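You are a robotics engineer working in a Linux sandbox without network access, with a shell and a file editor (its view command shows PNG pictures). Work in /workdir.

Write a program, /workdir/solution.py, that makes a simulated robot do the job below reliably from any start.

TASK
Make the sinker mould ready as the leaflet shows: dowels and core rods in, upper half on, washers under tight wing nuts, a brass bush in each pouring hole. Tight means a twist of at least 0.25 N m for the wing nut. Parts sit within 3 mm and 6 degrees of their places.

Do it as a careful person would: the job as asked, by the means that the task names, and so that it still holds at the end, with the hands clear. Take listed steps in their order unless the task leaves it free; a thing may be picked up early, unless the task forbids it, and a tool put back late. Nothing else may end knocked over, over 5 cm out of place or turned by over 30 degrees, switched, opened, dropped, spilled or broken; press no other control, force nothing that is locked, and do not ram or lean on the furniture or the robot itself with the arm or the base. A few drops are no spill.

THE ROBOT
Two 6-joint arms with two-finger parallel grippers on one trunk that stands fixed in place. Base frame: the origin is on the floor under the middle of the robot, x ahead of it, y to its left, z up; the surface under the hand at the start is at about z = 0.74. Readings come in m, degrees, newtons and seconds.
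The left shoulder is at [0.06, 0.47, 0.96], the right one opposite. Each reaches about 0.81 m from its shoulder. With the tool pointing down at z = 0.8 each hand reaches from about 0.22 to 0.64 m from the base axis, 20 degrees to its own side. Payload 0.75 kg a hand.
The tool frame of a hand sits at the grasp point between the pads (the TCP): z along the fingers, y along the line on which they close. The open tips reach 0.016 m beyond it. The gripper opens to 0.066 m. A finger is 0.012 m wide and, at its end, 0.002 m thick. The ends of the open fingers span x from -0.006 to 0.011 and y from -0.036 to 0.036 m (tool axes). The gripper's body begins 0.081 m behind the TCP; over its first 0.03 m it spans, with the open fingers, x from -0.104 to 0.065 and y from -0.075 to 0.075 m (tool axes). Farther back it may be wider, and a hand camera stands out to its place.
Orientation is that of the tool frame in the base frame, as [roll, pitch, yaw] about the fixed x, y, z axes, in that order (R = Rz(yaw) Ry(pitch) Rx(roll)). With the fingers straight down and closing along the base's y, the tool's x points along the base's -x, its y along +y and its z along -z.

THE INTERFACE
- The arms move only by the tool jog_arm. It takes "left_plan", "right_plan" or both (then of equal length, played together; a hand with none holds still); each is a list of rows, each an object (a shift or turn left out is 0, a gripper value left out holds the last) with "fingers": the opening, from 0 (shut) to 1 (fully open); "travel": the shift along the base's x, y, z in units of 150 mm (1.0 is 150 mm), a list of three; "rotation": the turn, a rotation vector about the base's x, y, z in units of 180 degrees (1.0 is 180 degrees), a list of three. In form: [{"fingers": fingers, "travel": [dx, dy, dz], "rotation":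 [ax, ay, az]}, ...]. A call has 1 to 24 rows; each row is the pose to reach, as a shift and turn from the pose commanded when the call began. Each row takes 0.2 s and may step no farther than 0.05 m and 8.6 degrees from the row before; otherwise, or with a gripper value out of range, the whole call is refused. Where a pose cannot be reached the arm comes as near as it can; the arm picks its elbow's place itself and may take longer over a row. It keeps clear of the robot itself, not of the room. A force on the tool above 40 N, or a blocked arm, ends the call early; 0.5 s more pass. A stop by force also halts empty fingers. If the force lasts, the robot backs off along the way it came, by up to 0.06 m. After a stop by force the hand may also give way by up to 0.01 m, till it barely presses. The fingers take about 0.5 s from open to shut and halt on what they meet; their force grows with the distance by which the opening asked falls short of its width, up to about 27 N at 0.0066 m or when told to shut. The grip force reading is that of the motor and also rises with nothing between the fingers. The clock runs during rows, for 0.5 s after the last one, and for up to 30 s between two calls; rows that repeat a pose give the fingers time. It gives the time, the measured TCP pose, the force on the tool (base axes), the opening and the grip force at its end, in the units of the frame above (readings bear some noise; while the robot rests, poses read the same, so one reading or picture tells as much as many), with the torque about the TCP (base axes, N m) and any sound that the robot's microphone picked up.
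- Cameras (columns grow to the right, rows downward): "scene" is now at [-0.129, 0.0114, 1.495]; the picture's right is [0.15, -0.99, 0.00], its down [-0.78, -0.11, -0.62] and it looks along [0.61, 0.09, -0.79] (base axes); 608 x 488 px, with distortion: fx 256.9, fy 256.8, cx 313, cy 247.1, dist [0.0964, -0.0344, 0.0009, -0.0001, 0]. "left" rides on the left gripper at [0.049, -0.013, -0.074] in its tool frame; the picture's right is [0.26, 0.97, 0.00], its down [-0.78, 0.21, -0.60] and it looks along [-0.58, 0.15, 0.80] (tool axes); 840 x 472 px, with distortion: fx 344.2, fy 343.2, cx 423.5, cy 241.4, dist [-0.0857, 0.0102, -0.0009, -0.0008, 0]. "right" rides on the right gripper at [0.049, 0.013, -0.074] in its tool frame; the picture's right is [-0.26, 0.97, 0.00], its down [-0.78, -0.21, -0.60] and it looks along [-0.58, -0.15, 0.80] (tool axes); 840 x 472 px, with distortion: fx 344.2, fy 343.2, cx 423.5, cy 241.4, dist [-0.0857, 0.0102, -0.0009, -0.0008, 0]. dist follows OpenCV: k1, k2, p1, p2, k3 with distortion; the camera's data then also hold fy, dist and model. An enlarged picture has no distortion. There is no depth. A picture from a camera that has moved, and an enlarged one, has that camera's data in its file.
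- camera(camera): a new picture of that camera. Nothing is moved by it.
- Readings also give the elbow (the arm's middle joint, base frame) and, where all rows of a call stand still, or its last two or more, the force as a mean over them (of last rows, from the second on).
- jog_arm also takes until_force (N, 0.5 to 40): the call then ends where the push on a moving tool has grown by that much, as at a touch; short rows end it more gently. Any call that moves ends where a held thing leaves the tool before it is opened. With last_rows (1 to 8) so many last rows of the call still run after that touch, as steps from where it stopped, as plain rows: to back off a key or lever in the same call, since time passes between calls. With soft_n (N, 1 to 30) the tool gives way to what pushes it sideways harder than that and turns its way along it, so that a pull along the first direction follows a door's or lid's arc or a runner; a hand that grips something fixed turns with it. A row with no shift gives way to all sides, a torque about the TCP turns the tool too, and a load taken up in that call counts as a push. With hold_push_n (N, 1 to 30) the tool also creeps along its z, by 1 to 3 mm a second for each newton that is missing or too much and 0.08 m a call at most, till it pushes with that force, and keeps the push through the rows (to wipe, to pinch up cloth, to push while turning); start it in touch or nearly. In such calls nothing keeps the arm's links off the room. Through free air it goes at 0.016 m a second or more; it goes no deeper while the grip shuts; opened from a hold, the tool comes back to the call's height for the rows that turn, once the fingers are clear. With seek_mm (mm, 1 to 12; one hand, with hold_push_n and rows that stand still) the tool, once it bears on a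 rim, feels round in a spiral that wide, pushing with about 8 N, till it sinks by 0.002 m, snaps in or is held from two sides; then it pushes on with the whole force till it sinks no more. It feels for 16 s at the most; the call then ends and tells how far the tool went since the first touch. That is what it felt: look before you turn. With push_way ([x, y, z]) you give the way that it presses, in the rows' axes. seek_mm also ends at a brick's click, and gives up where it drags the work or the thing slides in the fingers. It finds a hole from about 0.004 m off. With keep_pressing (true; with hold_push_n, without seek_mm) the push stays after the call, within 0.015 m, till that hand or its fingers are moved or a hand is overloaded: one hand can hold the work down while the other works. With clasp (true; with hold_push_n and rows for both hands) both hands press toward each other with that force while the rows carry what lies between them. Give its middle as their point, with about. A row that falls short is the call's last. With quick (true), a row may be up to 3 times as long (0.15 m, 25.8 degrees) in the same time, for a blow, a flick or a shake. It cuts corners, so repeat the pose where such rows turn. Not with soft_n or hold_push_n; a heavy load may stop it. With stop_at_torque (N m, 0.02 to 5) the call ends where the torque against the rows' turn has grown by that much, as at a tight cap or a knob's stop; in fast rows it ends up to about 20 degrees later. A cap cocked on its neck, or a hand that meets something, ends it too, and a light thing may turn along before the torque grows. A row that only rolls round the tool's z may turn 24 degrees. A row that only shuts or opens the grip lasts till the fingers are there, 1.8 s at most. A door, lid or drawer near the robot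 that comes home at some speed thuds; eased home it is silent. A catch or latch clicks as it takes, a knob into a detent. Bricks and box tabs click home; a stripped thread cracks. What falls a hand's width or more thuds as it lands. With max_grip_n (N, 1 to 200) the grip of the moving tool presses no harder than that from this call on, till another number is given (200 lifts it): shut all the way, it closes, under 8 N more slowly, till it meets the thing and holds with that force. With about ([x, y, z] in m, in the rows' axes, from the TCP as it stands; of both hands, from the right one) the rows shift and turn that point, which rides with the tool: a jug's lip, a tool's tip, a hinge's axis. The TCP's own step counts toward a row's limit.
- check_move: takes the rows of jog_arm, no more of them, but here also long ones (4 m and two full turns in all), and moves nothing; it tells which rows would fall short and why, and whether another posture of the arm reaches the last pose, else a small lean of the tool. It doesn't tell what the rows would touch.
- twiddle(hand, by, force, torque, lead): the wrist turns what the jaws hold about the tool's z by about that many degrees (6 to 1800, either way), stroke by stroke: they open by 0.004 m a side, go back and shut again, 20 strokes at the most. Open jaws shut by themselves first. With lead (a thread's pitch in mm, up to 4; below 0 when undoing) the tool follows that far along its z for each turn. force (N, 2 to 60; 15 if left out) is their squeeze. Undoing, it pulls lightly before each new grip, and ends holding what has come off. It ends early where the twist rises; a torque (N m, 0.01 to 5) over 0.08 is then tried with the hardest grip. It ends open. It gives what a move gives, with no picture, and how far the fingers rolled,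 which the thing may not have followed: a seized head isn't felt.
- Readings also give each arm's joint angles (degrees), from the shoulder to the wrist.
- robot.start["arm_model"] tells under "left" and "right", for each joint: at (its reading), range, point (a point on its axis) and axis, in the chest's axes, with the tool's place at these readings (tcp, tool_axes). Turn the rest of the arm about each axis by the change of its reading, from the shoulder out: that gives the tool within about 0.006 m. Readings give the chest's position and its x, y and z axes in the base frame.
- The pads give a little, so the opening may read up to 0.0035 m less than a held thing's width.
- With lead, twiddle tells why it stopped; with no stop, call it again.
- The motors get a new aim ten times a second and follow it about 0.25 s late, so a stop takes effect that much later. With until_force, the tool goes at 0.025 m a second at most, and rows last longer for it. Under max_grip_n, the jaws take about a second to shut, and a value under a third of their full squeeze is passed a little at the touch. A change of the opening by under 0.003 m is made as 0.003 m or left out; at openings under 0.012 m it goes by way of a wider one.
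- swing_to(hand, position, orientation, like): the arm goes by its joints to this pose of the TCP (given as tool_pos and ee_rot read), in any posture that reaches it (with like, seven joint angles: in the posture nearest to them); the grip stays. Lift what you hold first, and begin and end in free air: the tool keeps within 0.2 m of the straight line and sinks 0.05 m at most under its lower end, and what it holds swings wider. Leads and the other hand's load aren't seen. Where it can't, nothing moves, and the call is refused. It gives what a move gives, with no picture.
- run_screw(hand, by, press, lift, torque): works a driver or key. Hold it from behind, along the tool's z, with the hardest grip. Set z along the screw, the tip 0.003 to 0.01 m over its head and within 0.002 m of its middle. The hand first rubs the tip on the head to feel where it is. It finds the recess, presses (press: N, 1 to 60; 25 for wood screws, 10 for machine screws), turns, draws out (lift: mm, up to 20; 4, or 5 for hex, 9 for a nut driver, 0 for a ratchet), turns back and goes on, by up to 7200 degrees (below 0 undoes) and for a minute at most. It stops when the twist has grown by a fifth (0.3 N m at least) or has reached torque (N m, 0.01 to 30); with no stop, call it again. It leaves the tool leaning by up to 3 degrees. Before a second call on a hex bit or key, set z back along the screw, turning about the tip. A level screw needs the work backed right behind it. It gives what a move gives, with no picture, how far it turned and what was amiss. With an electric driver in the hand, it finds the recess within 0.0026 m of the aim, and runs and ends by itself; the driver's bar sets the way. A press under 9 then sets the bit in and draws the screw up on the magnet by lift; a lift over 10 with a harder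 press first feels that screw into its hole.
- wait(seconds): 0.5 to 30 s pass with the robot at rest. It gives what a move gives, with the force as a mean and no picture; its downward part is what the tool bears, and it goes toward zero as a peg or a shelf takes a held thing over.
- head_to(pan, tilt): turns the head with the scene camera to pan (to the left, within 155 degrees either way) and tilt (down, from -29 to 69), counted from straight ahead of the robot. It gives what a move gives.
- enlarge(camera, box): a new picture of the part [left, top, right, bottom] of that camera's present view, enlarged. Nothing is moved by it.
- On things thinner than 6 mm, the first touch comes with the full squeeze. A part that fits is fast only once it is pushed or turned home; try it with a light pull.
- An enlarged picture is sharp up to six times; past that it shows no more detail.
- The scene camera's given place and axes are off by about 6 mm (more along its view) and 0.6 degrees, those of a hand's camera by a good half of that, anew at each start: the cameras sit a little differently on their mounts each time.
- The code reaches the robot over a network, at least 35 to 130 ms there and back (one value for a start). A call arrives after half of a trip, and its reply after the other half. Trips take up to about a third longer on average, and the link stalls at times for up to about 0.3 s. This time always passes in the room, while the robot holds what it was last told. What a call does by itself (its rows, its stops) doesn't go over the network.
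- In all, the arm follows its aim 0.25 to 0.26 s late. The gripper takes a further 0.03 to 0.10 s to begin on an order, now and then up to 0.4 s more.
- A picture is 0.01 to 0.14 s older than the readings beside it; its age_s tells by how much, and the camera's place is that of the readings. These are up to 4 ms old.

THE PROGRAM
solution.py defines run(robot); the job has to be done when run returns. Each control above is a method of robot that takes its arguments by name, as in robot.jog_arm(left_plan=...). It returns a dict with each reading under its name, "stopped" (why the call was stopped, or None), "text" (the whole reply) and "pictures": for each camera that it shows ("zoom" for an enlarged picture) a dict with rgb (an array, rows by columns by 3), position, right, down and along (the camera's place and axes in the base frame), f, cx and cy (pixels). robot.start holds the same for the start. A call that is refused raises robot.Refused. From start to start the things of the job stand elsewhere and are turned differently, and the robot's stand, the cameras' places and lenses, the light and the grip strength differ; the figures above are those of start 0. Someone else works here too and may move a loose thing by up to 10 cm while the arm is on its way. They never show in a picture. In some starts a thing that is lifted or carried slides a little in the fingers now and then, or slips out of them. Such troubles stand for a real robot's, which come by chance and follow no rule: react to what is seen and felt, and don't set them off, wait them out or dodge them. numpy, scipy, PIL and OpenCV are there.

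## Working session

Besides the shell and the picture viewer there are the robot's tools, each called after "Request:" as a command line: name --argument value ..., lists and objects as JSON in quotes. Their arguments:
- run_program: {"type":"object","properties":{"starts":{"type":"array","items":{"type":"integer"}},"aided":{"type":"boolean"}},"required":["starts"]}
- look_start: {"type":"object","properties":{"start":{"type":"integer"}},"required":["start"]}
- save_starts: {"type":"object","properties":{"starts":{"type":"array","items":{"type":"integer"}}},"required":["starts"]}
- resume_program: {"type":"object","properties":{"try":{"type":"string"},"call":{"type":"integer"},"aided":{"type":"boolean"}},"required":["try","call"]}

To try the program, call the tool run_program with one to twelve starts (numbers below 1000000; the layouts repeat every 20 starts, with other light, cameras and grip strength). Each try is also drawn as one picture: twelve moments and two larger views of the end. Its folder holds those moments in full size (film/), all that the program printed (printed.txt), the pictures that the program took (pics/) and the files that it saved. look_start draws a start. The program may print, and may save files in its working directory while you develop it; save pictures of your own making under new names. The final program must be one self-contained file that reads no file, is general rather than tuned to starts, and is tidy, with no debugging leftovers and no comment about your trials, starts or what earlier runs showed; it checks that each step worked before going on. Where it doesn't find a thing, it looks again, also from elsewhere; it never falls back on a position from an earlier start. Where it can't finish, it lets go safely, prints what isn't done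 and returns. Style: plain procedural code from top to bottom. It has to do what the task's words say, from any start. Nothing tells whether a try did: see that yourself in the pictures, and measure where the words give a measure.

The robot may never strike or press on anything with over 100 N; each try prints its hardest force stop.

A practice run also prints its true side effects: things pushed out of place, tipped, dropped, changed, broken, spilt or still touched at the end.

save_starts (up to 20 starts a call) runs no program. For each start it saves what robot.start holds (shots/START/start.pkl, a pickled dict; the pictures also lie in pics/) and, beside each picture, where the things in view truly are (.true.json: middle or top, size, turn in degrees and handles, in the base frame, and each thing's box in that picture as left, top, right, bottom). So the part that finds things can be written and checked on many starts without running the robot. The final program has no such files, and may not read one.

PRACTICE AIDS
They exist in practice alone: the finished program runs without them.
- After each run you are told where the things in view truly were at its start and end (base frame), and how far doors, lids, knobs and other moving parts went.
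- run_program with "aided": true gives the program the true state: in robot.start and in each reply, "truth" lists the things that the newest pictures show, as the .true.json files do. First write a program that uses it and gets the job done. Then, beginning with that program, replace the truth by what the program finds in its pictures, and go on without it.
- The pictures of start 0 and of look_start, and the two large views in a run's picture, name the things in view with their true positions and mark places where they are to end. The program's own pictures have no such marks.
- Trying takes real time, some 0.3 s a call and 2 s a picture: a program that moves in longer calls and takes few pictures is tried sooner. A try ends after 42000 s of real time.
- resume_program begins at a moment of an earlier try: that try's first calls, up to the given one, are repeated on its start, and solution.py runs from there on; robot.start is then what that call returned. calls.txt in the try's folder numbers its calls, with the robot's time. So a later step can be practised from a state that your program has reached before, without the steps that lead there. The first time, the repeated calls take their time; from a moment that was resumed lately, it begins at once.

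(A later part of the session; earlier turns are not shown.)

```bash
cd /workdir && cat src/p5_find.py
```

```text
# ---------------------------------------------------------------- finding things

# Hues as the logarithms of red and blue over green, counted from the bench's own green.
COLOURS = ("bench", "wood", "dim", "grey", "dark", "orange", "brass", "gaudy", "taken")
BENCH, WOOD, DIM, GREY, DARK, ORANGE, BRASS, GAUDY, TAKEN = range(len(COLOURS))
HUES = {"bench": [(0, 0)], "wood": [(0.38, -0.18), (0.43, -0.28)], "grey": [(0.13, 0.07), (0.22, 0.11)],
        "orange": [(0.6, -0.4), (0.72, -0.65)], "brass": [(0.3, -0.7), (0.47, -0.68), (0.6, -1), (0.7, -1.5)],
        "gaudy": [(1.2, 0), (-0.4, 0.7)]}
# How well each colour of a pixel speaks for a face of the given colour. Dim is shadow, or metal that mirrors the ground.
LIKENESS = {"wood": (-1, 1, 0, -0.3, -0.2, 0, 0, 0, 0),
            "grey": (-1, -0.6, 0.25, 1, 0.3, -1, -1, 0, -0.5),
            "dark": (-1, -1, 0.35, 0.1, 1, -1, -1, -1, -0.5),
            "orange": (-1, -0.7, -0.5, -1, -0.5, 1, -0.3, 0, -0.5),
            "brass": (-1, -0.8, -0.4, -1, -0.2, -0.2, 1, -1, -0.5),
            "red": (0, 0, 0, -3, 0, 0, 0, 8, 0)}
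# The ways a thing may lie, as its turn about x in degrees.
RESTS = {"rod": (90,), "bush": (0, 180, 90, 50, 115), "dowel": (0, 90), "nut": (90, 0, 180)}
# The solids of a fitting on which a part may lie.
FLOORS = {"nut board": (0,), "rod board": (0,), "base": (0, 1, 2), "mould": (0, 1, -2)}


def colours_of(job, view):
    """The index in COLOURS of each pixel."""
    if view.colours is None:
        logs = np.log(view.smooth + 4)
        if view.camera not in job.green:
            few = logs[::8, ::8].reshape(-1, 3)
            few = few[few[:, 1] > 3.7]
            redness = few[:, 0] - few[:, 1]
            job.green[view.camera] = np.median(few[redness < np.percentile(redness, 8) + 0.06], 0)
        logs -= job.green[view.camera]
        red, blue = logs[..., 0] - logs[..., 1], logs[..., 2] - logs[..., 1]
        nearest, view.colours = np.full(red.shape, np.inf, np.float32), np.zeros(red.shape, np.uint8)
        for name, hues in HUES.items():
            for r, b in hues:
                distance = (red - r) ** 2 + (blue - b) ** 2
                view.colours[distance < nearest] = COLOURS.index(name)
                nearest = np.minimum(nearest, distance)
        stride = 4 if view.camera == "scene" else 8
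        few = cv2.medianBlur(view.smooth[::stride, ::stride, 1].astype(np.uint8), 17)
        shade = np.log((view.smooth[..., 1] + 4) / (cv2.resize(few, tuple(view.size)) + np.float32(4)))
        ground, level = view.colours <= WOOD, logs[..., 1]
        view.colours[ground & (shade < -0.28)] = DIM
        view.colours[ground & (shade < -0.7) & (level < -0.7) | (view.colours == GREY) & (level < -0.45)] = DARK
    return view.colours


def paint(canvas, pixels, value):
    cv2.fillConvexPoly(canvas, cv2.convexHull(np.round(pixels * 16).astype(np.int32)), value, shift=4)


def blank(view, canvas, form, T, value):
    """Paints over a form in a picture of the view's size."""
    for solid in form.solids:
        pixels, depth = project(view, apply(T, solid["corners"]))
        if depth.min() > 0.005:
            paint(canvas, pixels, value)


def faces_of(form):
    return list(dict.fromkeys(solid["colour"] for solid in form.solids if solid["colour"]))


def silhouette(view, form, T, stride):
    """A mask for each of the form's colours and one for a ring round it, and their corner in the thinned picture."""
    pixels = project(view, apply(T, form.corners))[0] / stride
    corner = np.floor(pixels.min(0)).astype(int) - 4
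    canvas = np.zeros(np.ceil(pixels.max(0) - corner + 5).astype(int)[::-1], np.uint8)
    faces = faces_of(form)
    for solid in form.solids:
        if solid["colour"]:
            paint(canvas, project(view, apply(T, solid["corners"]))[0] / stride - corner, faces.index(solid["colour"]) + 1)
    ring = cv2.dilate(canvas, np.ones((9, 9))) > cv2.dilate(canvas, np.ones((3, 3))) * 9
    return np.dstack([canvas == i + 1 for i in range(len(faces))] + [ring]).astype(np.float32), corner


def likeness_table(form):
    """For each colour of a pixel, what it counts in each mask of a silhouette."""
    rows = [LIKENESS[face] for face in faces_of(form)]
    return np.array(rows + [-1.0 * (np.array(rows[0]) == 1)], np.float32).T


def cut(image, corner, size, fill):
    return cv2.warpAffine(image, np.c_[np.eye(2), -corner], tuple(size), flags=cv2.INTER_NEAREST, borderValue=fill)


def colour_match(job, view, form, T, blockers):
    """How well the colours of what is in sight of a form are right, from -1 to 1."""
    if project(view, apply(T, form.corners))[1].min() < 0.02:
        return 0
    masks, corner = silhouette(view, form, T, 1)
    size = np.array(masks.shape[1::-1])
    window = Record(T=view.T, f=view.f, centre=view.centre - corner)
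    patch = cut(colours_of(job, view), corner, size, 255)
    for other, place, _ in blockers:
        if other in (FORMS["finger -"], FORMS["finger +"]):
            blank(window, patch, other, place, 255)
    seen = patch < 255
    return (masks[seen][:, :-1] * likeness_table(form)[patch[seen], :-1]).sum() / (masks[seen][:, :-1].sum() + 20)


def borne_out(job, view, thing, found, blockers):
    """Whether a fit is to be believed; where the edges of a small part far away leave that open, its colour decides."""
    if found.support > 0.62 or thing.kind not in PARTS or thing.kind in LARGE:
        return found.support > 0.42
    return view.camera == "scene" and found.support > 0.42 and colour_match(job, view, FORMS[thing.kind], found.T, blockers) > 0.2


def point_at(view, pixel, height):
    """The point of a pixel's ray at the given height."""
    ray = view.T[:3, :3] @ np.r_[(pixel - view.centre) / view.f, 1]
    return view.T[:3, 3] + ray * (height - view.T[2, 3]) / min(ray[2], -0.05)


def floor_under(job, point_over):
    """The height of the bench, a board or a step of the mould under a point, which may depend on that height."""
    floor = TABLE
    for thing in known(job, *FITTINGS):
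        for index in FLOORS[thing.kind]:
            corners = FORMS[thing.kind].solids[index]["corners"]
            low, high = corners.min(0), corners.max(0)
            local = (point_over(TABLE + high[2]) - thing.T[:3, 3]) @ thing.T[:3, :2]
            if (local > low[:2]).all() and (local < high[:2]).all():
                floor = max(floor, TABLE + high[2])
    return floor


def lies_on_mould(job, thing):
    return job.base.T is not None and (np.abs(apply(inverse(job.base.T), thing.T[:3, 3])[:2]) < (0.135, 0.06)).all()


def settle(job, nut):
    """A nut shows its distance badly; one that is seen about standing or lying on the ground is taken to do so."""
    up, slot = nut.T[:3, 2], np.eye(len(job.P))[nut.slot]
    stands = up[2] > 0.7
    rest = pose(nut.T[:3, 3], turn(np.cross(up, EZ if stands else unit(up * [1, 1, 0]))) @ nut.T[:3, :3])
    rest[2, 3] = floor_under(job, lambda _: nut.T[:3, 3]) + (10 if stands else 7.8) * MM
    d, tilting = gap(rest, nut.T), unit(np.cross(up, EZ))
    if abs(d[2]) < 4 * MM and np.linalg.norm(d[3:]) < 10 * DEG:
        H = np.diag([0, 0, 1 / (0.3 * MM) ** 2, 0, 0, 0])
        H[3:, 3:] = (np.diag([1, 1, 0]) if stands else np.outer(tilting, tilting)) / DEG ** 2
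        learn(job, slot, job.P[nut.slot, nut.slot], H, H @ d)


def standing(job, view, kind, pixel, R):
    """The pose with the turn R and its origin on the ray of a pixel at which a thing stands on what is under it."""
    height = -(FORMS[kind].corners @ R[2]).min()
    floor = TABLE if kind in FITTINGS else floor_under(job, lambda level: point_at(view, pixel, level + height))
    return pose(point_at(view, pixel, floor + height), R)


def rests_of(kind, most):
    """The turns in which a thing may lie, with up to so many headings for each way."""
    return [(spin(2, yaw) @ spin(0, rest * DEG))[:3, :3] for rest in RESTS.get(kind, (0,))
            for yaw in np.linspace(0, 2 * np.pi, 1 if kind in ROUND and rest % 180 == 0 else most, endpoint=False)]


def guesses(job, view, colours, kind, pixel):
    """The poses near a pixel that explain the colours best, each unlike the others, with their scores."""
    form, table = FORMS[kind], likeness_table(FORMS[kind])
    radius = form.radius * view.f / project(view, point_at(view, pixel, TABLE + 0.02))[1]
    stride = max(1, round(radius / 28))
    at, found = np.round(pixel / stride).astype(int), []
    colours = np.ascontiguousarray(colours[::stride, ::stride])
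    for R in rests_of(kind, min(72, int(1600 * form.radius))):
        masks, corner = silhouette(view, form, standing(job, view, kind, pixel, R), stride)
        size = np.array(masks.shape[1::-1])
        scores = cv2.matchTemplate(table[cut(colours, at - size + 1, 2 * size - 1, TAKEN)], masks, cv2.TM_CCORR)
        _, score, _, shift = cv2.minMaxLoc(scores * masks[::-1, ::-1].max(-1))
        T = standing(job, view, kind, pixel + (at - size + 1 + shift - corner) * stride, R)
        found.append((score, score / masks[..., :-1].sum(), T))
    kept = []
    found.sort(key=lambda guess: -guess[0])
    for score, share, T in found:
        if share > 0.15 and score > 0.6 * found[0][0]:
            if all(np.linalg.norm(gap(T, other)[3:]) > 0.6 for _, other in kept):
                kept.append((score, T))
    return [(score / kept[0][0], T) for score, T in kept[:5 if view.camera == "scene" else 12]]


def first_doubt(view, kind, T):
    """What is open about a guess: mostly how high along its ray it lies and how it leans."""
    if kind in FITTINGS:
        return doubt(np.array([6, 6, 0.01]), np.array([0.01, 0.01, 3]))
    ray = unit(T[:3, 3] - view.T[:3, 3])
    spread = doubt(*{"upper": (4, np.array([5, 5, 3])), "rod": (2, np.array([12, 12, 5]))}.get(kind, (1.5, 8)))
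    spread[:3, :3] += np.outer(ray, ray) * (6 * MM) ** 2
    if kind == "rod":
        spread = lever(apply(T, [0, 0, -29 * MM]), T[:3, 3]) @ spread @ lever(apply(T, [0, 0, -29 * MM]), T[:3, 3]).T
    return spread


def fitted_guesses(job, view, colours, thing, pixel):
    """The fits of a thing near a pixel."""
    form, blockers, fits = FORMS[thing.kind], blockers_for(job, view, thing), []
    for share, T in guesses(job, view, colours, thing.kind, pixel):
        spread = first_doubt(view, thing.kind, T)
        found = fit(view, form, T, spread, blockers)
        if found:
            found.match = colour_match(job, view, form, found.T, blockers)
            found.worth = found.support + 0.5 * share + 0.3 * found.match - 0.005 * found.d @ np.linalg.solve(spread, found.d)
            found.ground = ground_share(view, colours, form, found.T)
            found.kind, found.guess, found.spread = thing.kind, T, spread
            fits.append(found)
    return sorted(fits, key=lambda found: -found.worth)


def take_guess(job, view, thing, found):
    """Enters a fresh find in the filter, tied to the camera that saw it."""
    thing.T = found.guess
    sway = -relative_sway(job, view, thing)
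    sway[:, thing.slot] = sway[[2, 3, 4] if thing.kind in FITTINGS else [2]] = 0
    believe(job, thing, found.guess, found.spread, sway=sway)
    sight(job, view, thing, found.d, least=0.4)
    carry_along(job)


def free_colours(job, view, besides=None):
    """The colours of a view with the fingers and the known things but the boards painted over.

    Orange and brass stay on the mould, which has neither.
    """
    colours = colours_of(job, view).copy()
    small, large = np.zeros((2, *colours.shape), np.uint8)
    for thing in known(job) + (fingers_of(job, view.camera) if view.camera in HANDS else []):
        if thing is not besides and thing.kind not in BOARDS and (not thing.hand or thing.hand == view.camera):
            blank(view, large if thing.kind in LARGE else small, FORMS[thing.kind], place_of(job, thing), 1)
    large[(colours == ORANGE) | (colours == BRASS)] = 0
    colours[cv2.dilate(small | large, np.ones((3, 3))) > 0] = TAKEN
    return colours


def blobs(job, view, colours, kind, count):
    """The pixels where the colour of a kind stands out most from bench and boards, at about its size."""
    form = FORMS[kind]
    size = min(form.solids[0]["radius"], np.sort(np.ptp(form.solids[0]["corners"], axis=0))[1] * 0.8)
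    size *= 0.6 * view.f / project(view, point_at(view, view.size / 2, TABLE))[1]
    stride = max(1, int(size / 3))

    def mean(image, width):
        small = cv2.blur(image.astype(np.float32), (stride, stride))[::stride, ::stride]
        return cv2.GaussianBlur(small, (0, 0), width * size / stride)

    key = np.maximum(likeness_table(form)[:, :2 if kind == job.base.kind else 1].max(1), 0)[colours]
    level = mean(key, 1) - mean(key, 2.5)
    ground = mean(colours <= DIM, 2.5) / (mean(colours != TAKEN, 2.5) - mean(key == 1, 2.5) * (kind in ("rod", "upper")) + 0.01)
    peaks = np.argwhere((level == cv2.dilate(level, np.ones((7, 7)))) & (level > 0.06) & (ground > (0.65 if kind == "rod" else 0.45)))
    pixels = []
    for peak in peaks[np.argsort(-level[tuple(peaks.T)])]:
        pixel = peak[::-1] * float(stride)
        x, y, _ = point_at(view, pixel, TABLE + 0.01)
        if job.front - 0.005 < x < 0.74 and abs(y) < 0.68 and all(np.linalg.norm(pixel - other) > (3.5 if kind == "rod" else 2) * size for other in pixels):
            pixels.append(pixel)
    return pixels[:count]


def ground_share(view, colours, form, T):
    """The share of bench and board in the picture just round a form."""
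    masks, corner = silhouette(view, form, T, 2)
    patch = cut(colours[::2, ::2], corner, masks.shape[1::-1], TAKEN)[masks[..., -1] > 0]
    return ((patch <= DIM).sum() + 10) / ((patch != TAKEN).sum() + 10)


def convincing(found):
    return found.support > 0.45 and found.match > 0.25 and found.ground > 0.5


def discover(job, view):
    """Finds in a view the things whose place is not known, large ones first."""
    for kinds in ((job.base.kind,), BOARDS, ("upper",), ("rod", "bush"), ("washer", "nut", "dowel")):
        wanted = {kind: missing(job, kind) for kind in kinds if missing(job, kind)}
        if not wanted:
            continue
        aim_view(job, view)
        colours = free_colours(job, view)
        fits = [found for kind, things in wanted.items()
                for pixel in blobs(job, view, colours, kind, len(things) + (2 if kind in FITTINGS else 7))
                for found in fitted_guesses(job, view, colours, things[0], pixel)[:1]]
        for found in sorted(fits, key=lambda found: -found.support - 0.3 * found.match):
            taken = [thing.T[:3, 3] for thing in known(job, *kinds) if not thing.hand]
            taken += [point for kind, point in job.mistakes if kind == found.kind]
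            alone = all(np.linalg.norm(found.T[:3, 3] - point) > (0.1 if found.kind in FITTINGS else 0.015) for point in taken)
            if wanted[found.kind] and alone and convincing(found):
                take_guess(job, view, wanted[found.kind].pop(), found)


def second_opinion(job, view, thing, found):
    """How well the scene camera's last view bears out a fit from another view."""
    ray, spread = unit(found.T[:3, 3] - view.T[:3, 3]), doubt(1, 3)
    spread[:3, :3] += np.outer(ray, ray) * (3 * MM) ** 2
    aim_view(job, job.scene)
    blockers = blockers_for(job, job.scene, thing)
    other = fit(job.scene, FORMS[thing.kind], found.T, spread, blockers)
    return other.support + 0.5 * colour_match(job, job.scene, FORMS[thing.kind], other.T, blockers) if other else 0.6


def unrest(job, heights, thing, T):
    """How many millimetres a part at T would be off resting on the ground, with a tenth for each degree of an odd lean."""
    points = apply(T, FORMS[thing.kind].point)
    sunk = floor_under(job, lambda _: points[points[:, 2].argmin()]) - points[:, 2].min()
    afloat = (points[:, 2] - heights[cells_of(points)]).min()
    lean = abs((angle_between(T[:3, 2], EZ) / DEG + 45) % 90 - 45)
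    return np.clip(max(sunk, afloat) / MM - 2, 0, 6) + 0.1 * np.clip(lean - 8, 0, 15)


def fits_by_edges(job, view, thing):
    """The good fits of a part near its believed place by edges alone; on the mould, its colour does not stand out."""
    pixel, blockers, fits = project(view, thing.T[:3, 3])[0], blockers_for(job, view, thing), []
    for R in rests_of(thing.kind, 16):
        T, spread = standing(job, view, thing.kind, pixel, R), doubt(np.array([7, 7, 1]), np.array([3, 3, 8]))
        found = fit(view, FORMS[thing.kind], T, spread, blockers)
        if found and found.support > 0.68 and found.weight > 0.6 * outline(view, FORMS[thing.kind], found.T, [])[0].sum():
            found.worth, found.guess, found.spread = 2 * found.support, T, spread
            fits.append(found)
    return fits


def identify(job, view, thing):
    """Settles from a close view how a part lies at or near its believed place; tells whether it is there."""
    aim_view(job, view)
    colours, place = free_colours(job, view, thing), thing.T[:3, 3]
    pixels = [project(view, place)[0]] + blobs(job, view, colours, thing.kind, 2)
    fits = [found for pixel in pixels if np.linalg.norm(point_at(view, pixel, place[2]) - place) < 0.06
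            for found in fitted_guesses(job, view, colours, thing, pixel) if convincing(found) and found.support > 0.55]
    if lies_on_mould(job, thing) and thing.kind not in ("rod", "bush"):
        fits += fits_by_edges(job, view, thing)
    heights = room_of(job, thing).tips
    for found in fits:
        found.worth -= 3 * np.linalg.norm(found.T[:3, 3] - place) + 0.05 * unrest(job, heights, thing, found.T)
        found.worth += 0.6 * second_opinion(job, view, thing, found) if thing.surveyed else 0
    if fits:
        take_guess(job, view, thing, max(fits, key=lambda found: found.worth))
    if fits and thing.surveyed:
        sight(job, job.scene, thing)
    return bool(fits)


def scene_picture(job, point):
    """The sharpest picture that the scene camera gives round a point."""
    middle = project(job.wide, np.array(point))[0]
    return job.robot.enlarge(camera="scene", box=[*(middle - (51, 41)), *(middle + (51, 41))])["pictures"]["zoom"]


def glance(job, point):
    """The scene camera's view of a point with the hands where they are."""
    view = make_view(scene_picture(job, point), "scene")
    for hand in HANDS:
        view.screens.append((FORMS["gripper"], tool_of(job, hand), 0))
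        view.screens += [(FORMS[finger.kind], place_of(job, finger), 2 * MM) for finger in fingers_of(job, hand)]
    return view


def scene_view(job):
    """Joins enlarged pictures of the scene camera into one sharp view of the whole bench."""
    plain = job.robot.camera(camera="scene")["pictures"]["scene"]
    wide = job.wide = Record(T=camera_pose(plain), f=plain["f"], centre=np.array([plain["cx"], plain["cy"]]))
    tiles = [scene_picture(job, (x, y, TABLE)) for x in (0.37, 0.6) for y in (0.52, 0.26, 0, -0.26, -0.52)]
    f = tiles[-1]["f"]
    frame = project(wide, np.array([(0.21, 0.7, TABLE), (0.21, -0.7, TABLE), (0.85, 0, TABLE)]))[0]
    frame = (frame - wide.centre) * f / wide.f
    centre = -frame.min(0)
    image = np.zeros((*np.ptp(frame, axis=0).astype(int)[::-1], 3), np.uint8)
    for tile in [plain] + tiles:
        k = f / tile["f"]
        warp = np.c_[k * np.eye(2), centre - k * np.array([tile["cx"], tile["cy"]])]
        cv2.warpAffine(tile["rgb"], warp, image.shape[1::-1], image, cv2.INTER_LINEAR, cv2.BORDER_TRANSPARENT)
    return make_view(dict(plain, rgb=image, f=f, cx=centre[0], cy=centre[1]), "scene")
```

```bash
cd /workdir && cat src/p6_plan.py
```

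```text
# ---------------------------------------------------------------- room and grips

CELL, MAP_CORNER, MAP_SIZE = 2 * MM, np.array([0.1, -0.8]), np.array([400, 826])
MAP_POINTS = np.stack(np.meshgrid(*[np.arange(n) * CELL for n in MAP_SIZE], indexing="ij"), -1) + MAP_CORNER
FULL_OPENING = 66 * MM
PLAYS = np.array([10, 7, 4.5]) * MM
LEEWAY = 3 * MM
TIP = np.array([3.1, 0, 16.7]) * MM
WORKING_REACH = 0.592
# The upper front edge of the robot's own plinth, as x and z.
PLINTH_CORNER = np.array([0.168, 0.822])
SET_DOWN_COST = 5


def cells_of(points):
    x, y = (np.clip(((points[..., i] - MAP_CORNER[i]) / CELL + 0.5).astype(int), 0, MAP_SIZE[i] - 1) for i in (0, 1))
    return x * MAP_SIZE[1] + y


def disc(radius):
    return cv2.getStructuringElement(cv2.MORPH_ELLIPSE, (2 * radius + 1, 2 * radius + 1))


def front_edge(job, view):
    """How far ahead the bench begins."""
    aim_view(job, view)
    rows = MAP_POINTS[55:200, 160:640:8]
    green = sample(colours_of(job, view), project(view, np.dstack([rows, 0 * rows[..., 0] + TABLE]))[0].round()) == BENCH
    return rows[np.argmax(green.mean(1) > 0.4), 0, 0]


def chart_clutter(job, view):
    """Maps the height of whatever large stands on the bench and is no part of the job, taken to be as deep as high."""
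    colours = colours_of(job, view)
    foreign = ((colours == WOOD) | (colours > DIM)).astype(np.uint8)
    for thing in known(job):
        blank(view, foreign, FORMS[thing.kind], place_of(job, thing), 0)
    foreign = cv2.morphologyEx(cv2.morphologyEx(foreign, cv2.MORPH_CLOSE, disc(1)), cv2.MORPH_OPEN, disc(12))
    points = MAP_POINTS[::2, ::2]
    covered, heights = points[..., 0] > job.front + 0.01, np.full(points.shape[:2], TABLE, np.float32)
    for level in np.arange(0, 0.7, 0.014):
        covered &= sample(foreign, project(view, np.dstack([points, 0 * heights + TABLE + level]))[0].round()) > 0
        heights += covered * 0.55 * 0.014
    heights = cv2.morphologyEx(heights, cv2.MORPH_CLOSE, np.ones((1, 21)))
    job.clutter = cv2.resize(heights, tuple(MAP_SIZE[::-1]), interpolation=cv2.INTER_NEAREST)
    job.clutter[MAP_POINTS[..., 0] < job.front] = TABLE - 2 * MM


def relief(job, things):
    """The height of the clutter and of the given things over each cell."""
    heights = job.clutter.copy()
    for thing in things:
        for solid in FORMS[thing.kind].solids:
            corners = apply(thing.T, solid["corners"])[:, :2] - MAP_CORNER
            window = tuple(slice(max(0, int(a / CELL)), int(b / CELL) + 2) for a, b in zip(corners.min(0), corners.max(0)))
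            normals = solid["normals"] @ thing.T[:3, :3].T
            room = solid["offsets"] + normals @ thing.T[:3, 3] - MAP_POINTS[window] @ normals[:, :2].T
            room += 0.6 * MM * np.linalg.norm(normals[:, :2], axis=1)
            up = normals[:, 2] > -1e-6
            top = (room[..., up] / np.maximum(normals[up, 2], 1e-6)).min(-1)
            bottom = (room[..., ~up] / normals[~up, 2]).max(-1)
            heights[window] = np.maximum(heights[window], np.where(top > bottom, top, 0))
    return heights


def room_of(job, *besides):
    """The relief of all that is not held, as it is and widened for finger tips, fingers and the gripper's body."""
    heights = relief(job, [thing for thing in known(job) if not thing.hand and thing not in besides])
    return Record(plain=heights, **{name: cv2.dilate(heights, disc(radius)).ravel()
                                    for name, radius in (("tips", 1), ("fingers", 2), ("body", 5))})


def hand_points(opening):
    """Points on the finger tips, on the rest of the fingers and on the gripper's body, in the tool's axes."""
    def slices(levels, count):
        return np.array([(x, side * (opening / MM / 2 + y), z) for z in levels for side in (-1, 1)
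                         for x in np.linspace(-1.75 - 0.38 * (16.7 - z), 8.1 + 0.26 * (16.7 - z), count)
                         for y in (0.1 * (16.7 - z), 1.7 + 0.41 * (16.7 - z))]) * MM

    body = [(x, y, z) for x, z in ((-17, -72), (19, -72), (-25, -100), (30, -100)) for y in range(-78, 79, 26)]
    body += [(x, y, z) for x, z in ((55, -71), (66, -82), (36, -85), (-104, -95), (-114, -120), (-84, -105), (-40, -87))
             for y in (-21, 0, 21)]
    body += [(x, y, -190) for x in (-40, 40) for y in (-40, 40)]
    return slices((16.7, 12, 7, 1), 3), slices((-6, -15, -25, -36, -48), 4), np.array(body) * MM


def headroom(heights, T, points):
    """How far the lowest of some points, carried by each of the poses T, stays over a relief."""
    moved = points.astype(np.float32) @ T[:, :3, :3].astype(np.float32).transpose(0, 2, 1) + T[:, None, :3, 3].astype(np.float32)
    return (moved[..., 2] - heights[cells_of(moved)]).min(1)


def tip_room(heights, T, width, play):
    """How far the finger tips stay over a relief while they shut on a part from play beyond its width."""
    return headroom(heights, T, np.vstack([hand_points(width + play)[0], hand_points(width)[0]]))


def crowding(room, T, width):
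    """What it costs to grip something of this width at the poses T; infinite where the hand has no room."""
    _, fingers, body = hand_points(width + PLAYS[0])
    space = headroom(room.body, T, body) / MM
    cost = np.where(space < 3, np.inf, np.maximum(12 - space, 0) / 4.5)
    free = np.flatnonzero(cost < np.inf)
    T = T[free]
    edge = np.vstack([hand_points(width + play)[0][:12] for play in (0, PLAYS[-1])])
    space = headroom(room.fingers, T, fingers) / MM
    cost[free] += np.where((space < -2) | (headroom(room.plain.ravel(), T, edge) < -LEEWAY), np.inf, np.maximum(3 - space, 0))
    for heights, play, weight in ((room.tips, PLAYS[-1], 4), (room.tips, PLAYS[0], 1.5), (room.body, PLAYS[0], 0.4)):
        cost[free] += weight * np.clip((MM - tip_room(heights, T, width, play)) / (6 * MM), 0, 1)
    return cost


def plinth_room(T):
    """How much room the gripper has at the poses T before the robot takes it to meet its own plinth."""
    body = T[:, :3] @ np.array([(-0.006, 0, -0.073, 1), (-0.032, 0, -0.104, 1)]).T
    return np.linalg.norm(np.maximum(body[:, ::2] - PLINTH_CORNER[:, None], 0), axis=1).min(1) - 0.095


def strain(job, hand, T):
    """What the arm's posture costs with the tool at the poses T; infinite where it is out of reach."""
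    q, reach = readings_for(job, hand, T)
    spare = np.minimum(q - JOINT_LOW, JOINT_HIGH - q)
    cost = (np.maximum(reach - 0.54, 0) / 0.035) ** 2 + (np.arccos(np.clip(-T[:, 2, 2], -1, 1)) / (32 * DEG)) ** 2
    cost += (T[:, 2, 1] / 0.2) ** 2 + (np.maximum(35 * DEG - spare[:, 4], 0) / (20 * DEG)) ** 2 + 0.1 * np.abs(q[:, 5])
    return np.where((plinth_room(T) > 0) & (reach < WORKING_REACH) & (spare > 6 * DEG).all(1), cost, np.inf)


def pose_over(job, point, distance, opening, anew=False):
    """The hand and pose, pointing at a point from a distance, that are easiest to get to or that see it anew."""
    poses = np.array([pose(point) @ spin(2, yaw * DEG) @ spin(1, lean * DEG) @ DOWN @ pose(-distance * EZ)
                      for yaw in range(0, 360, 15) for lean in range(-30, 41, 10)])
    ways = np.array([np.abs(readings_for(job, hand, poses)[0] - job.arms[hand].q).max(1) for hand in HANDS])
    cost = np.array([strain(job, hand, poses) for hand in HANDS]) + 3 * crowding(room_of(job), poses, opening)
    cost += 2 * np.abs(ways - job.dice.uniform(1.2, 2.6)) if anew else 0.5 * ways
    side, best = np.unravel_index(cost.argmin(), cost.shape)
    return HANDS[side] if cost.min() < np.inf else None, poses[best]


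def make_grip(T, width, bite, seats=False, roll=24):
    """A pinch of the origin of T, with the tips bite millimetres past it and the jaws up to roll degrees off level."""
    return Record(T=T @ DOWN @ pose(bite * MM * EZ - TIP), width=width * MM, seats=seats, roll=roll * DEG)


def grips_across(height, heading, width, bite, widest=180, seats=True):
    """Grips at a height on a part's axis that lean from it by up to widest degrees."""
    return [make_grip(pose(height * MM * EZ) @ spin(2, heading * DEG) @ spin(1, lean * DEG), width, bite, seats)
            for lean in range(-widest, widest + (widest < 180), 5)]


def grips_along(height, width, bite, headings=(0,), roll=24):
    """Grips of a part by its ends."""
    return [make_grip(pose(height * MM * EZ) @ spin(2, heading * DEG) @ spin(0, side * DEG), width, bite, roll=roll)
            for heading in headings for side in (-90, 90)]


HUB_GRIP = make_grip(pose(np.array([-1.6, 0, -5.3]) * MM), 15.3, 1.5, seats=True)
GRIPS = {"dowel": (grips_across(9, 0, 9.7, 1.5) + grips_along(0, 30, 2.5)
                   + grips_across(-1, 0, 9.7, 1.5, seats=False)[::3] + grips_across(-9, 0, 9.7, 1.5, seats=False)[::3]),
         "rod": grips_across(-27, 0, 12.2, 2.5) + grips_across(-4, 0, 3.6, 2, seats=False)[::2],
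         "bush": grips_across(4, 0, 21.6, 2.5) + grips_along(0, 22.2, 3),
         "washer": grips_across(0, 0, 21.8, 0.7, 35),
         "upper": grips_across(2.5, 0, 52, 1.5, 30) + grips_across(2.5, 180, 52, 1.5, 30),
         "nut": ([HUB_GRIP] + grips_across(-5.3, 0, 15.3, 1.5, 35, seats=False)
                 + grips_along(-5.3, 9.4, 0.5, range(-30, 31, 15), roll=65))}
# The turns about its axis that leave a part as it was.
ALIKE = {kind: spin(2, np.arange(0, 360, step) * DEG)
         for kind, step in dict(dowel=10, bush=10, washer=10, rod=90, nut=180, upper=360).items()}
# A rod that lies rolled a little may be pinched askew.
ASKEW = dict(ALIKE, rod=(ALIKE["rod"][:, None] @ spin(2, np.array([0, -10, 10, -20, 20]) * DEG)).reshape(-1, 4, 4))


def grip_costs(job, room, places, turns, grips):
    """For each place of a part, each hand and each grip: the cost at the best of some turns, and that turn."""
    parts = np.reshape(places, (-1, 1, 4, 4)) @ turns
    costs = np.full((len(places), 2, len(grips), len(turns)), np.inf)
    for g, grip in enumerate(grips):
        upward = parts[:, :, 2, :3] @ grip.T[:3, :3]
        place, turned = np.nonzero((upward[..., 2] < -np.cos(max(grip.roll, 58 * DEG)))
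                                   & (np.abs(upward[..., 1]) < np.sin(grip.roll)))
        T = parts[place, turned] @ grip.T
        cost = np.array([strain(job, hand, T) for hand in HANDS])
        some = np.flatnonzero(cost.min(0) < np.inf)
        if len(some):
            cost[:, some] += crowding(room, T[some], grip.width)
        costs[place, :, g, turned] = cost.T
    return costs.min(-1), costs.argmin(-1)


def parking_places(job, room, kind, barred, tilts):
    """Poses with one of some tilts in which a part can be set down on flat free ground, clear of the barred cells."""
    form, places, dice = FORMS[kind], [], job.dice
    high = cv2.dilate(room.plain + barred, disc(5)).ravel()
    low = cv2.erode(room.plain, disc(2)).ravel()
    levels = TABLE + MM * np.array([0, PLATE_TOP, BOARD_TOP] + [UPPER_TOP] * (kind == "washer"))
    spots = MAP_POINTS[::5, ::5].reshape(-1, 2)
    far = np.array([np.linalg.norm(spots - SHOULDER[hand][:2], axis=1) for hand in HANDS])
    spots = spots[np.argsort(far.max(0) + dice.uniform(0, 0.25, len(spots)) + (far.min(0) > 0.6) + (spots[:, 0] < job.front + 0.04))]
    for tilt in tilts:
        yaws = [0] if kind in ROUND and tilt[2, 2] == 1 else np.arange(0, 360, 30)
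        for yaw in yaws:
            T = spin(2, yaw * DEG) @ tilt
            steps = [np.linspace(a, b, int((b - a) / (6 * MM)) + 2) for a, b in zip(form.corners.min(0), form.corners.max(0))]
            foot = np.unique(apply(T, np.stack(np.meshgrid(*steps), -1).reshape(-1, 3))[:, :2].round(4), axis=0)
            cells = cells_of(spots[:1500, None] + foot)
            floor = low[cells].min(1)
            flat = np.flatnonzero((high[cells].max(1) < floor + MM) & (np.abs(floor[:, None] - levels).min(1) < MM))
            flat = np.r_[flat[:12], dice.permutation(flat[12:])[:12]] if len(yaws) > 1 else flat[:400:3]
            places += [pose([*spots[i], floor[i] - apply(T, form.corners)[:, 2].min()]) @ T for i in flat]
    return places


def tipping_places(job):
    """Poses on the mould from which a nut falls upright, and those it falls into.

    A nut on its side can only be held by its end faces, and the hand has to roll far to raise it: that takes a high place.
    """
    upright = [job.base.T @ pose(np.array([x, BLOCK_Y, UPPER_TOP + 10]) * MM) @ spin(2, yaw * DEG)
               for x in (-51, -17, 17, 51) for yaw in range(0, 360, 15)]
    edge = pose(np.array([0, -7.75, -10]) * MM)
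    ways = (edge @ spin(0, 30 * DEG) @ inverse(edge), np.eye(4))
    return ([T @ way @ spin(2, turned * DEG) for T in upright for turned in range(-30, 31, 15)] for way in ways)


def plan_route(job, kind, seats, barred=0, tilts=None):
    """The places on the way of a part, what is left to do from each, and what each grip costs from then on.

    Without seats, the way ends at any parking place.
    """
    room = room_of(job, *[thing for thing in loose(job, kind) if seats and lies_on_mould(job, thing) and kind != "nut"])
    tilts = tilts or [spin(0, rest * DEG) for rest in dict(rod=(90,), upper=(0,), washer=(0,)).get(kind, (0, 90))]
    places = seats + parking_places(job, room, kind, barred, tilts)
    put = grip_costs(job, room, places, ALIKE[kind], GRIPS[kind])[0]
    put[:len(seats), :, [not grip.seats for grip in GRIPS[kind]]] = np.inf
    rests, take = places, put
    if kind == "nut" and seats:
        tipped, fallen = tipping_places(job)
        put = np.vstack([put, grip_costs(job, room, tipped, ALIKE[kind], GRIPS[kind])[0]])
        take = np.vstack([take, grip_costs(job, room, fallen, ALIKE[kind], GRIPS[kind])[0]])
        places, rests = places + tipped, rests + fallen
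    left = np.where(np.arange(len(places)) < (len(seats) or len(places)), 0, np.inf)
    for _ in range(5):
        onward = (put + left[:, None, None]).min(0, initial=np.inf)
        left = np.minimum(left, (take + onward).min((1, 2)) + SET_DOWN_COST)
    return Record(places=places, rests=rests, seats=len(seats), left=left, onward=onward)


def best_move(job, thing, route):
    """The hand and grip with which a part is best picked up for a route; the more often it was tried, the more by chance."""
    costs, turns = grip_costs(job, room_of(job, thing), [thing.T], ASKEW[thing.kind], GRIPS[thing.kind])
    total = costs[0] + route.onward + max(thing.tries - 2, 0) * job.dice.uniform(0, 1, route.onward.shape)
    at = np.unravel_index(total.argmin(), total.shape)
    return Record(thing=thing, cost=total[at], effort=costs[0][at], hand=HANDS[at[0]], grip=GRIPS[thing.kind][at[1]],
                  turn=ASKEW[thing.kind][turns[0][at]])


def best_slide(job, thing):
    """The shift along the ground that takes a part to where it has the best grip."""
    room, points = room_of(job, thing), apply(thing.T, FORMS[thing.kind].point)
    shifts = np.array([spin(2, angle)[:3, 0] * length for angle in np.arange(16) * np.pi / 8 for length in (0.02, 0.035, 0.05)])
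    way = points + np.linspace(0.2, 1, 5)[:, None, None, None] * shifts[:, None]
    blocked = (room.plain.ravel()[cells_of(way)] > way[..., 2] + 2 * MM).mean((0, 2))
    costs = grip_costs(job, room, [pose(shift) @ thing.T for shift in shifts], ASKEW[thing.kind], GRIPS[thing.kind])[0]
    costs = np.minimum(costs.min((1, 2)), 20) + 300 * blocked + 40 * np.linalg.norm(shifts, axis=1)
    costs += 100 * (way[-1, ..., 0].min(-1) < job.front + 0.02) + job.dice.uniform(0, thing.tries, len(costs))
    return shifts[costs.argmin()]


def best_place(job, hand, route):
    """Where on its route a part is best put, as it now sits in the hand: the place's index and the part's turn."""
    thing, grip, side = job.arms[hand].held, job.arms[hand].grip, HANDS.index(hand)
    held = Record(T=inverse(thing.T), width=grip.width, roll=grip.roll)
    room = room_of(job)
    for drop in (0, 3 * MM, 6 * MM):
        costs, turns = grip_costs(job, room, [raised(T, drop) for T in route.places], ALIKE[thing.kind], [held])
        total = costs[:, side, 0] + route.left
        total[:route.seats] += 0 if grip.seats else np.inf
        if total.min(initial=np.inf) < np.inf:
            return total.argmin(), ALIKE[thing.kind][turns[total.argmin(), side, 0]]
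    raise Trouble(f"no way to put the {thing.kind} down")


# ---------------------------------------------------------------- bringing the mould within reach

DRAG_X = 103 * MM
TRAIL = 0.27
EASY_REACH = 0.555


def on_base(states, x, y):
    """Where a point of the base (metres) lies for states given as x, y and yaw."""
    c, s = np.cos(states[..., 2]), np.sin(states[..., 2])
    return np.stack([states[..., 0] + c * x - s * y, states[..., 1] + s * x + c * y], -1)


def shortfall(hand, states, seat, axis=None):
    """How far an upright hand falls short of a seat; if it may lean along one axis of the base only, counted along that."""
    to = on_base(states, *seat[:2, 3]) - SHOULDER[hand][:2]
    if axis is None:
        return np.maximum(np.linalg.norm(to, axis=-1) - EASY_REACH, 0)
    to = np.abs(on_base(states * [0, 0, -1], to[..., 0], to[..., 1]))
    room = EASY_REACH ** 2 - to[..., 1 - axis] ** 2
    return np.maximum(to[..., axis] - np.sign(room) * np.sqrt(np.abs(room)), 0)


def awkwardness(job, states):
    """How hard the mould is to work on: above all, a hand has to stand upright over each stud."""
    cost = sum((np.minimum(*(shortfall(hand, states, seat) for hand in HANDS)) / 0.01) ** 2 for seat in SEATS["nut"])
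    cost += (np.maximum(job.front - plate_outline(states)[..., 0].min(-1), 0) / 0.015) ** 2
    for kind, axis, most in (("dowel", None, 4), ("rod", 1, 4), ("upper", 0, 12), ("bush", None, 4)):
        hand = HANDS[int(sum(thing.T[1, 3] for thing in loose(job, kind)) < 0)]
        cost += sum(np.minimum((shortfall(hand, states, seat, axis) / 0.1) ** 2, 1) * most for seat in SEATS[kind]) / 2
    return cost


def drag_grips(end):
    """Tool poses in the base's axes with the fingers on the sides of its block, at one of its ends."""
    return np.array([pose([end * DRAG_X, BLOCK_Y * MM, (17 + abs(roll) / 6) * MM]) @ spin(0, roll * DEG)
                     @ spin(1, lean * DEG) @ spin(2, flip) @ DOWN @ pose(-TIP)
                     for roll in (0, -11, 11) for lean in range(-40, 41, 10) for flip in (0, np.pi)])


def plate_outline(states):
    x, y = np.linspace(-0.13, 0.13, 14), np.linspace(-0.055, 0.055, 7)
    return on_base(states[..., None, :], np.r_[x, x, 0 * y - 0.13, 0 * y + 0.13], np.r_[0 * x - 0.055, 0 * x + 0.055, y, y])


def free_distance(heights):
    return cv2.distanceTransform((heights < TABLE + MM).astype(np.uint8), cv2.DIST_L2, 3).ravel() * CELL


def pulled(state, end, shifts):
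    """The states that the base passes through when one end is led along each of some shifts, in centimetre steps."""
    held, yaw, trace = on_base(state, end * DRAG_X, BLOCK_Y * MM), np.full(len(shifts), state[2]), []
    for step in range(1, 17):
        yaw = yaw + end * (np.cos(yaw) * shifts[:, 1] - np.sin(yaw) * shifts[:, 0]) / TRAIL
        trace.append(np.c_[on_base(np.c_[held + step * shifts, yaw], -end * DRAG_X, -BLOCK_Y * MM), yaw])
    return np.array(trace)


def plan_drags(job):
    """The strokes that bring the base, drawn like a trailer by one end or the other, to a better place."""
    fixed = free_distance(relief(job, known(job, *BOARDS)))
    movable, room = free_distance(relief(job, loose(job))), room_of(job)
    start = np.r_[job.base.T[:2, 3], yaw_of(job.base.T)]
    least = min(7 * MM, fixed[cells_of(plate_outline(start))].min())
    shifts = 0.01 * np.c_[np.cos(np.arange(24) * np.pi / 12), np.sin(np.arange(24) * np.pi / 12)]
    grips = {end: drag_grips(end) for end in (-1, 1)}
    beam, best = [(0, start, [])], (awkwardness(job, start), [])
    for depth in range(6):
        ahead = []
        for (spent, state, strokes), end, hand in product(beam, grips, HANDS):
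            tools = pose([*state[:2], TABLE]) @ spin(2, state[2]) @ grips[end]
            effort = strain(job, hand, tools) + 60 * np.abs(tools[:, 2, 1])
            effort += 0 if depth else crowding(room, tools, FULL_OPENING - PLAYS[-1])
            if effort.min() == np.inf:
                continue
            grip, trace = grips[end][effort.argmin()], pulled(state, end, shifts)
            rim, wrist = plate_outline(trace), on_base(trace, *apply(grip, -WRIST_TO_TCP * EZ)[:2])
            barred = (fixed[cells_of(rim)].min(-1) < least) | (rim[..., 0].min(-1) < job.front - 0.045)
            barred |= np.linalg.norm(wrist - SHOULDER[hand][:2], axis=-1) > WORKING_REACH
            cost = np.cumsum(np.where(barred, np.inf, 0.02) + 0.4 * (movable[cells_of(rim)].min(-1) < least), 0)
            cost += spent + 0.8 + 0.15 * effort.min()
            ahead += [(cost[step, i], trace[step, i], strokes, hand, end, grip, trace[:step + 1, i])
                      for step, i in np.argwhere(cost < np.inf) if step]
        if not ahead:
            break
        states = np.array([way[1] for way in ahead])
        worth = np.array([way[0] for way in ahead]) + awkwardness(job, states)
        order = np.argsort(worth)
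        order = order[np.sort(np.unique(np.round(states[order] / [0.02, 0.02, 0.12]), axis=0, return_index=True)[1])]
        beam = [(spent, state, strokes + [Record(hand=hand, end=end, grip=grip, states=trace)])
                for spent, state, strokes, hand, end, grip, trace in (ahead[i] for i in order[:60])]
        best = min(best, (worth[order[0]], beam[0][2]), key=lambda way: way[0])
    return best[1]


def swept_cells(strokes):
    """A map of where the base passes."""
    cells = np.zeros(MAP_SIZE, np.uint8)
    for stroke in strokes:
        for rim in plate_outline(stroke.states):
            paint(cells, (rim - MAP_CORNER)[:, ::-1] / CELL, 1)
    return cells
```

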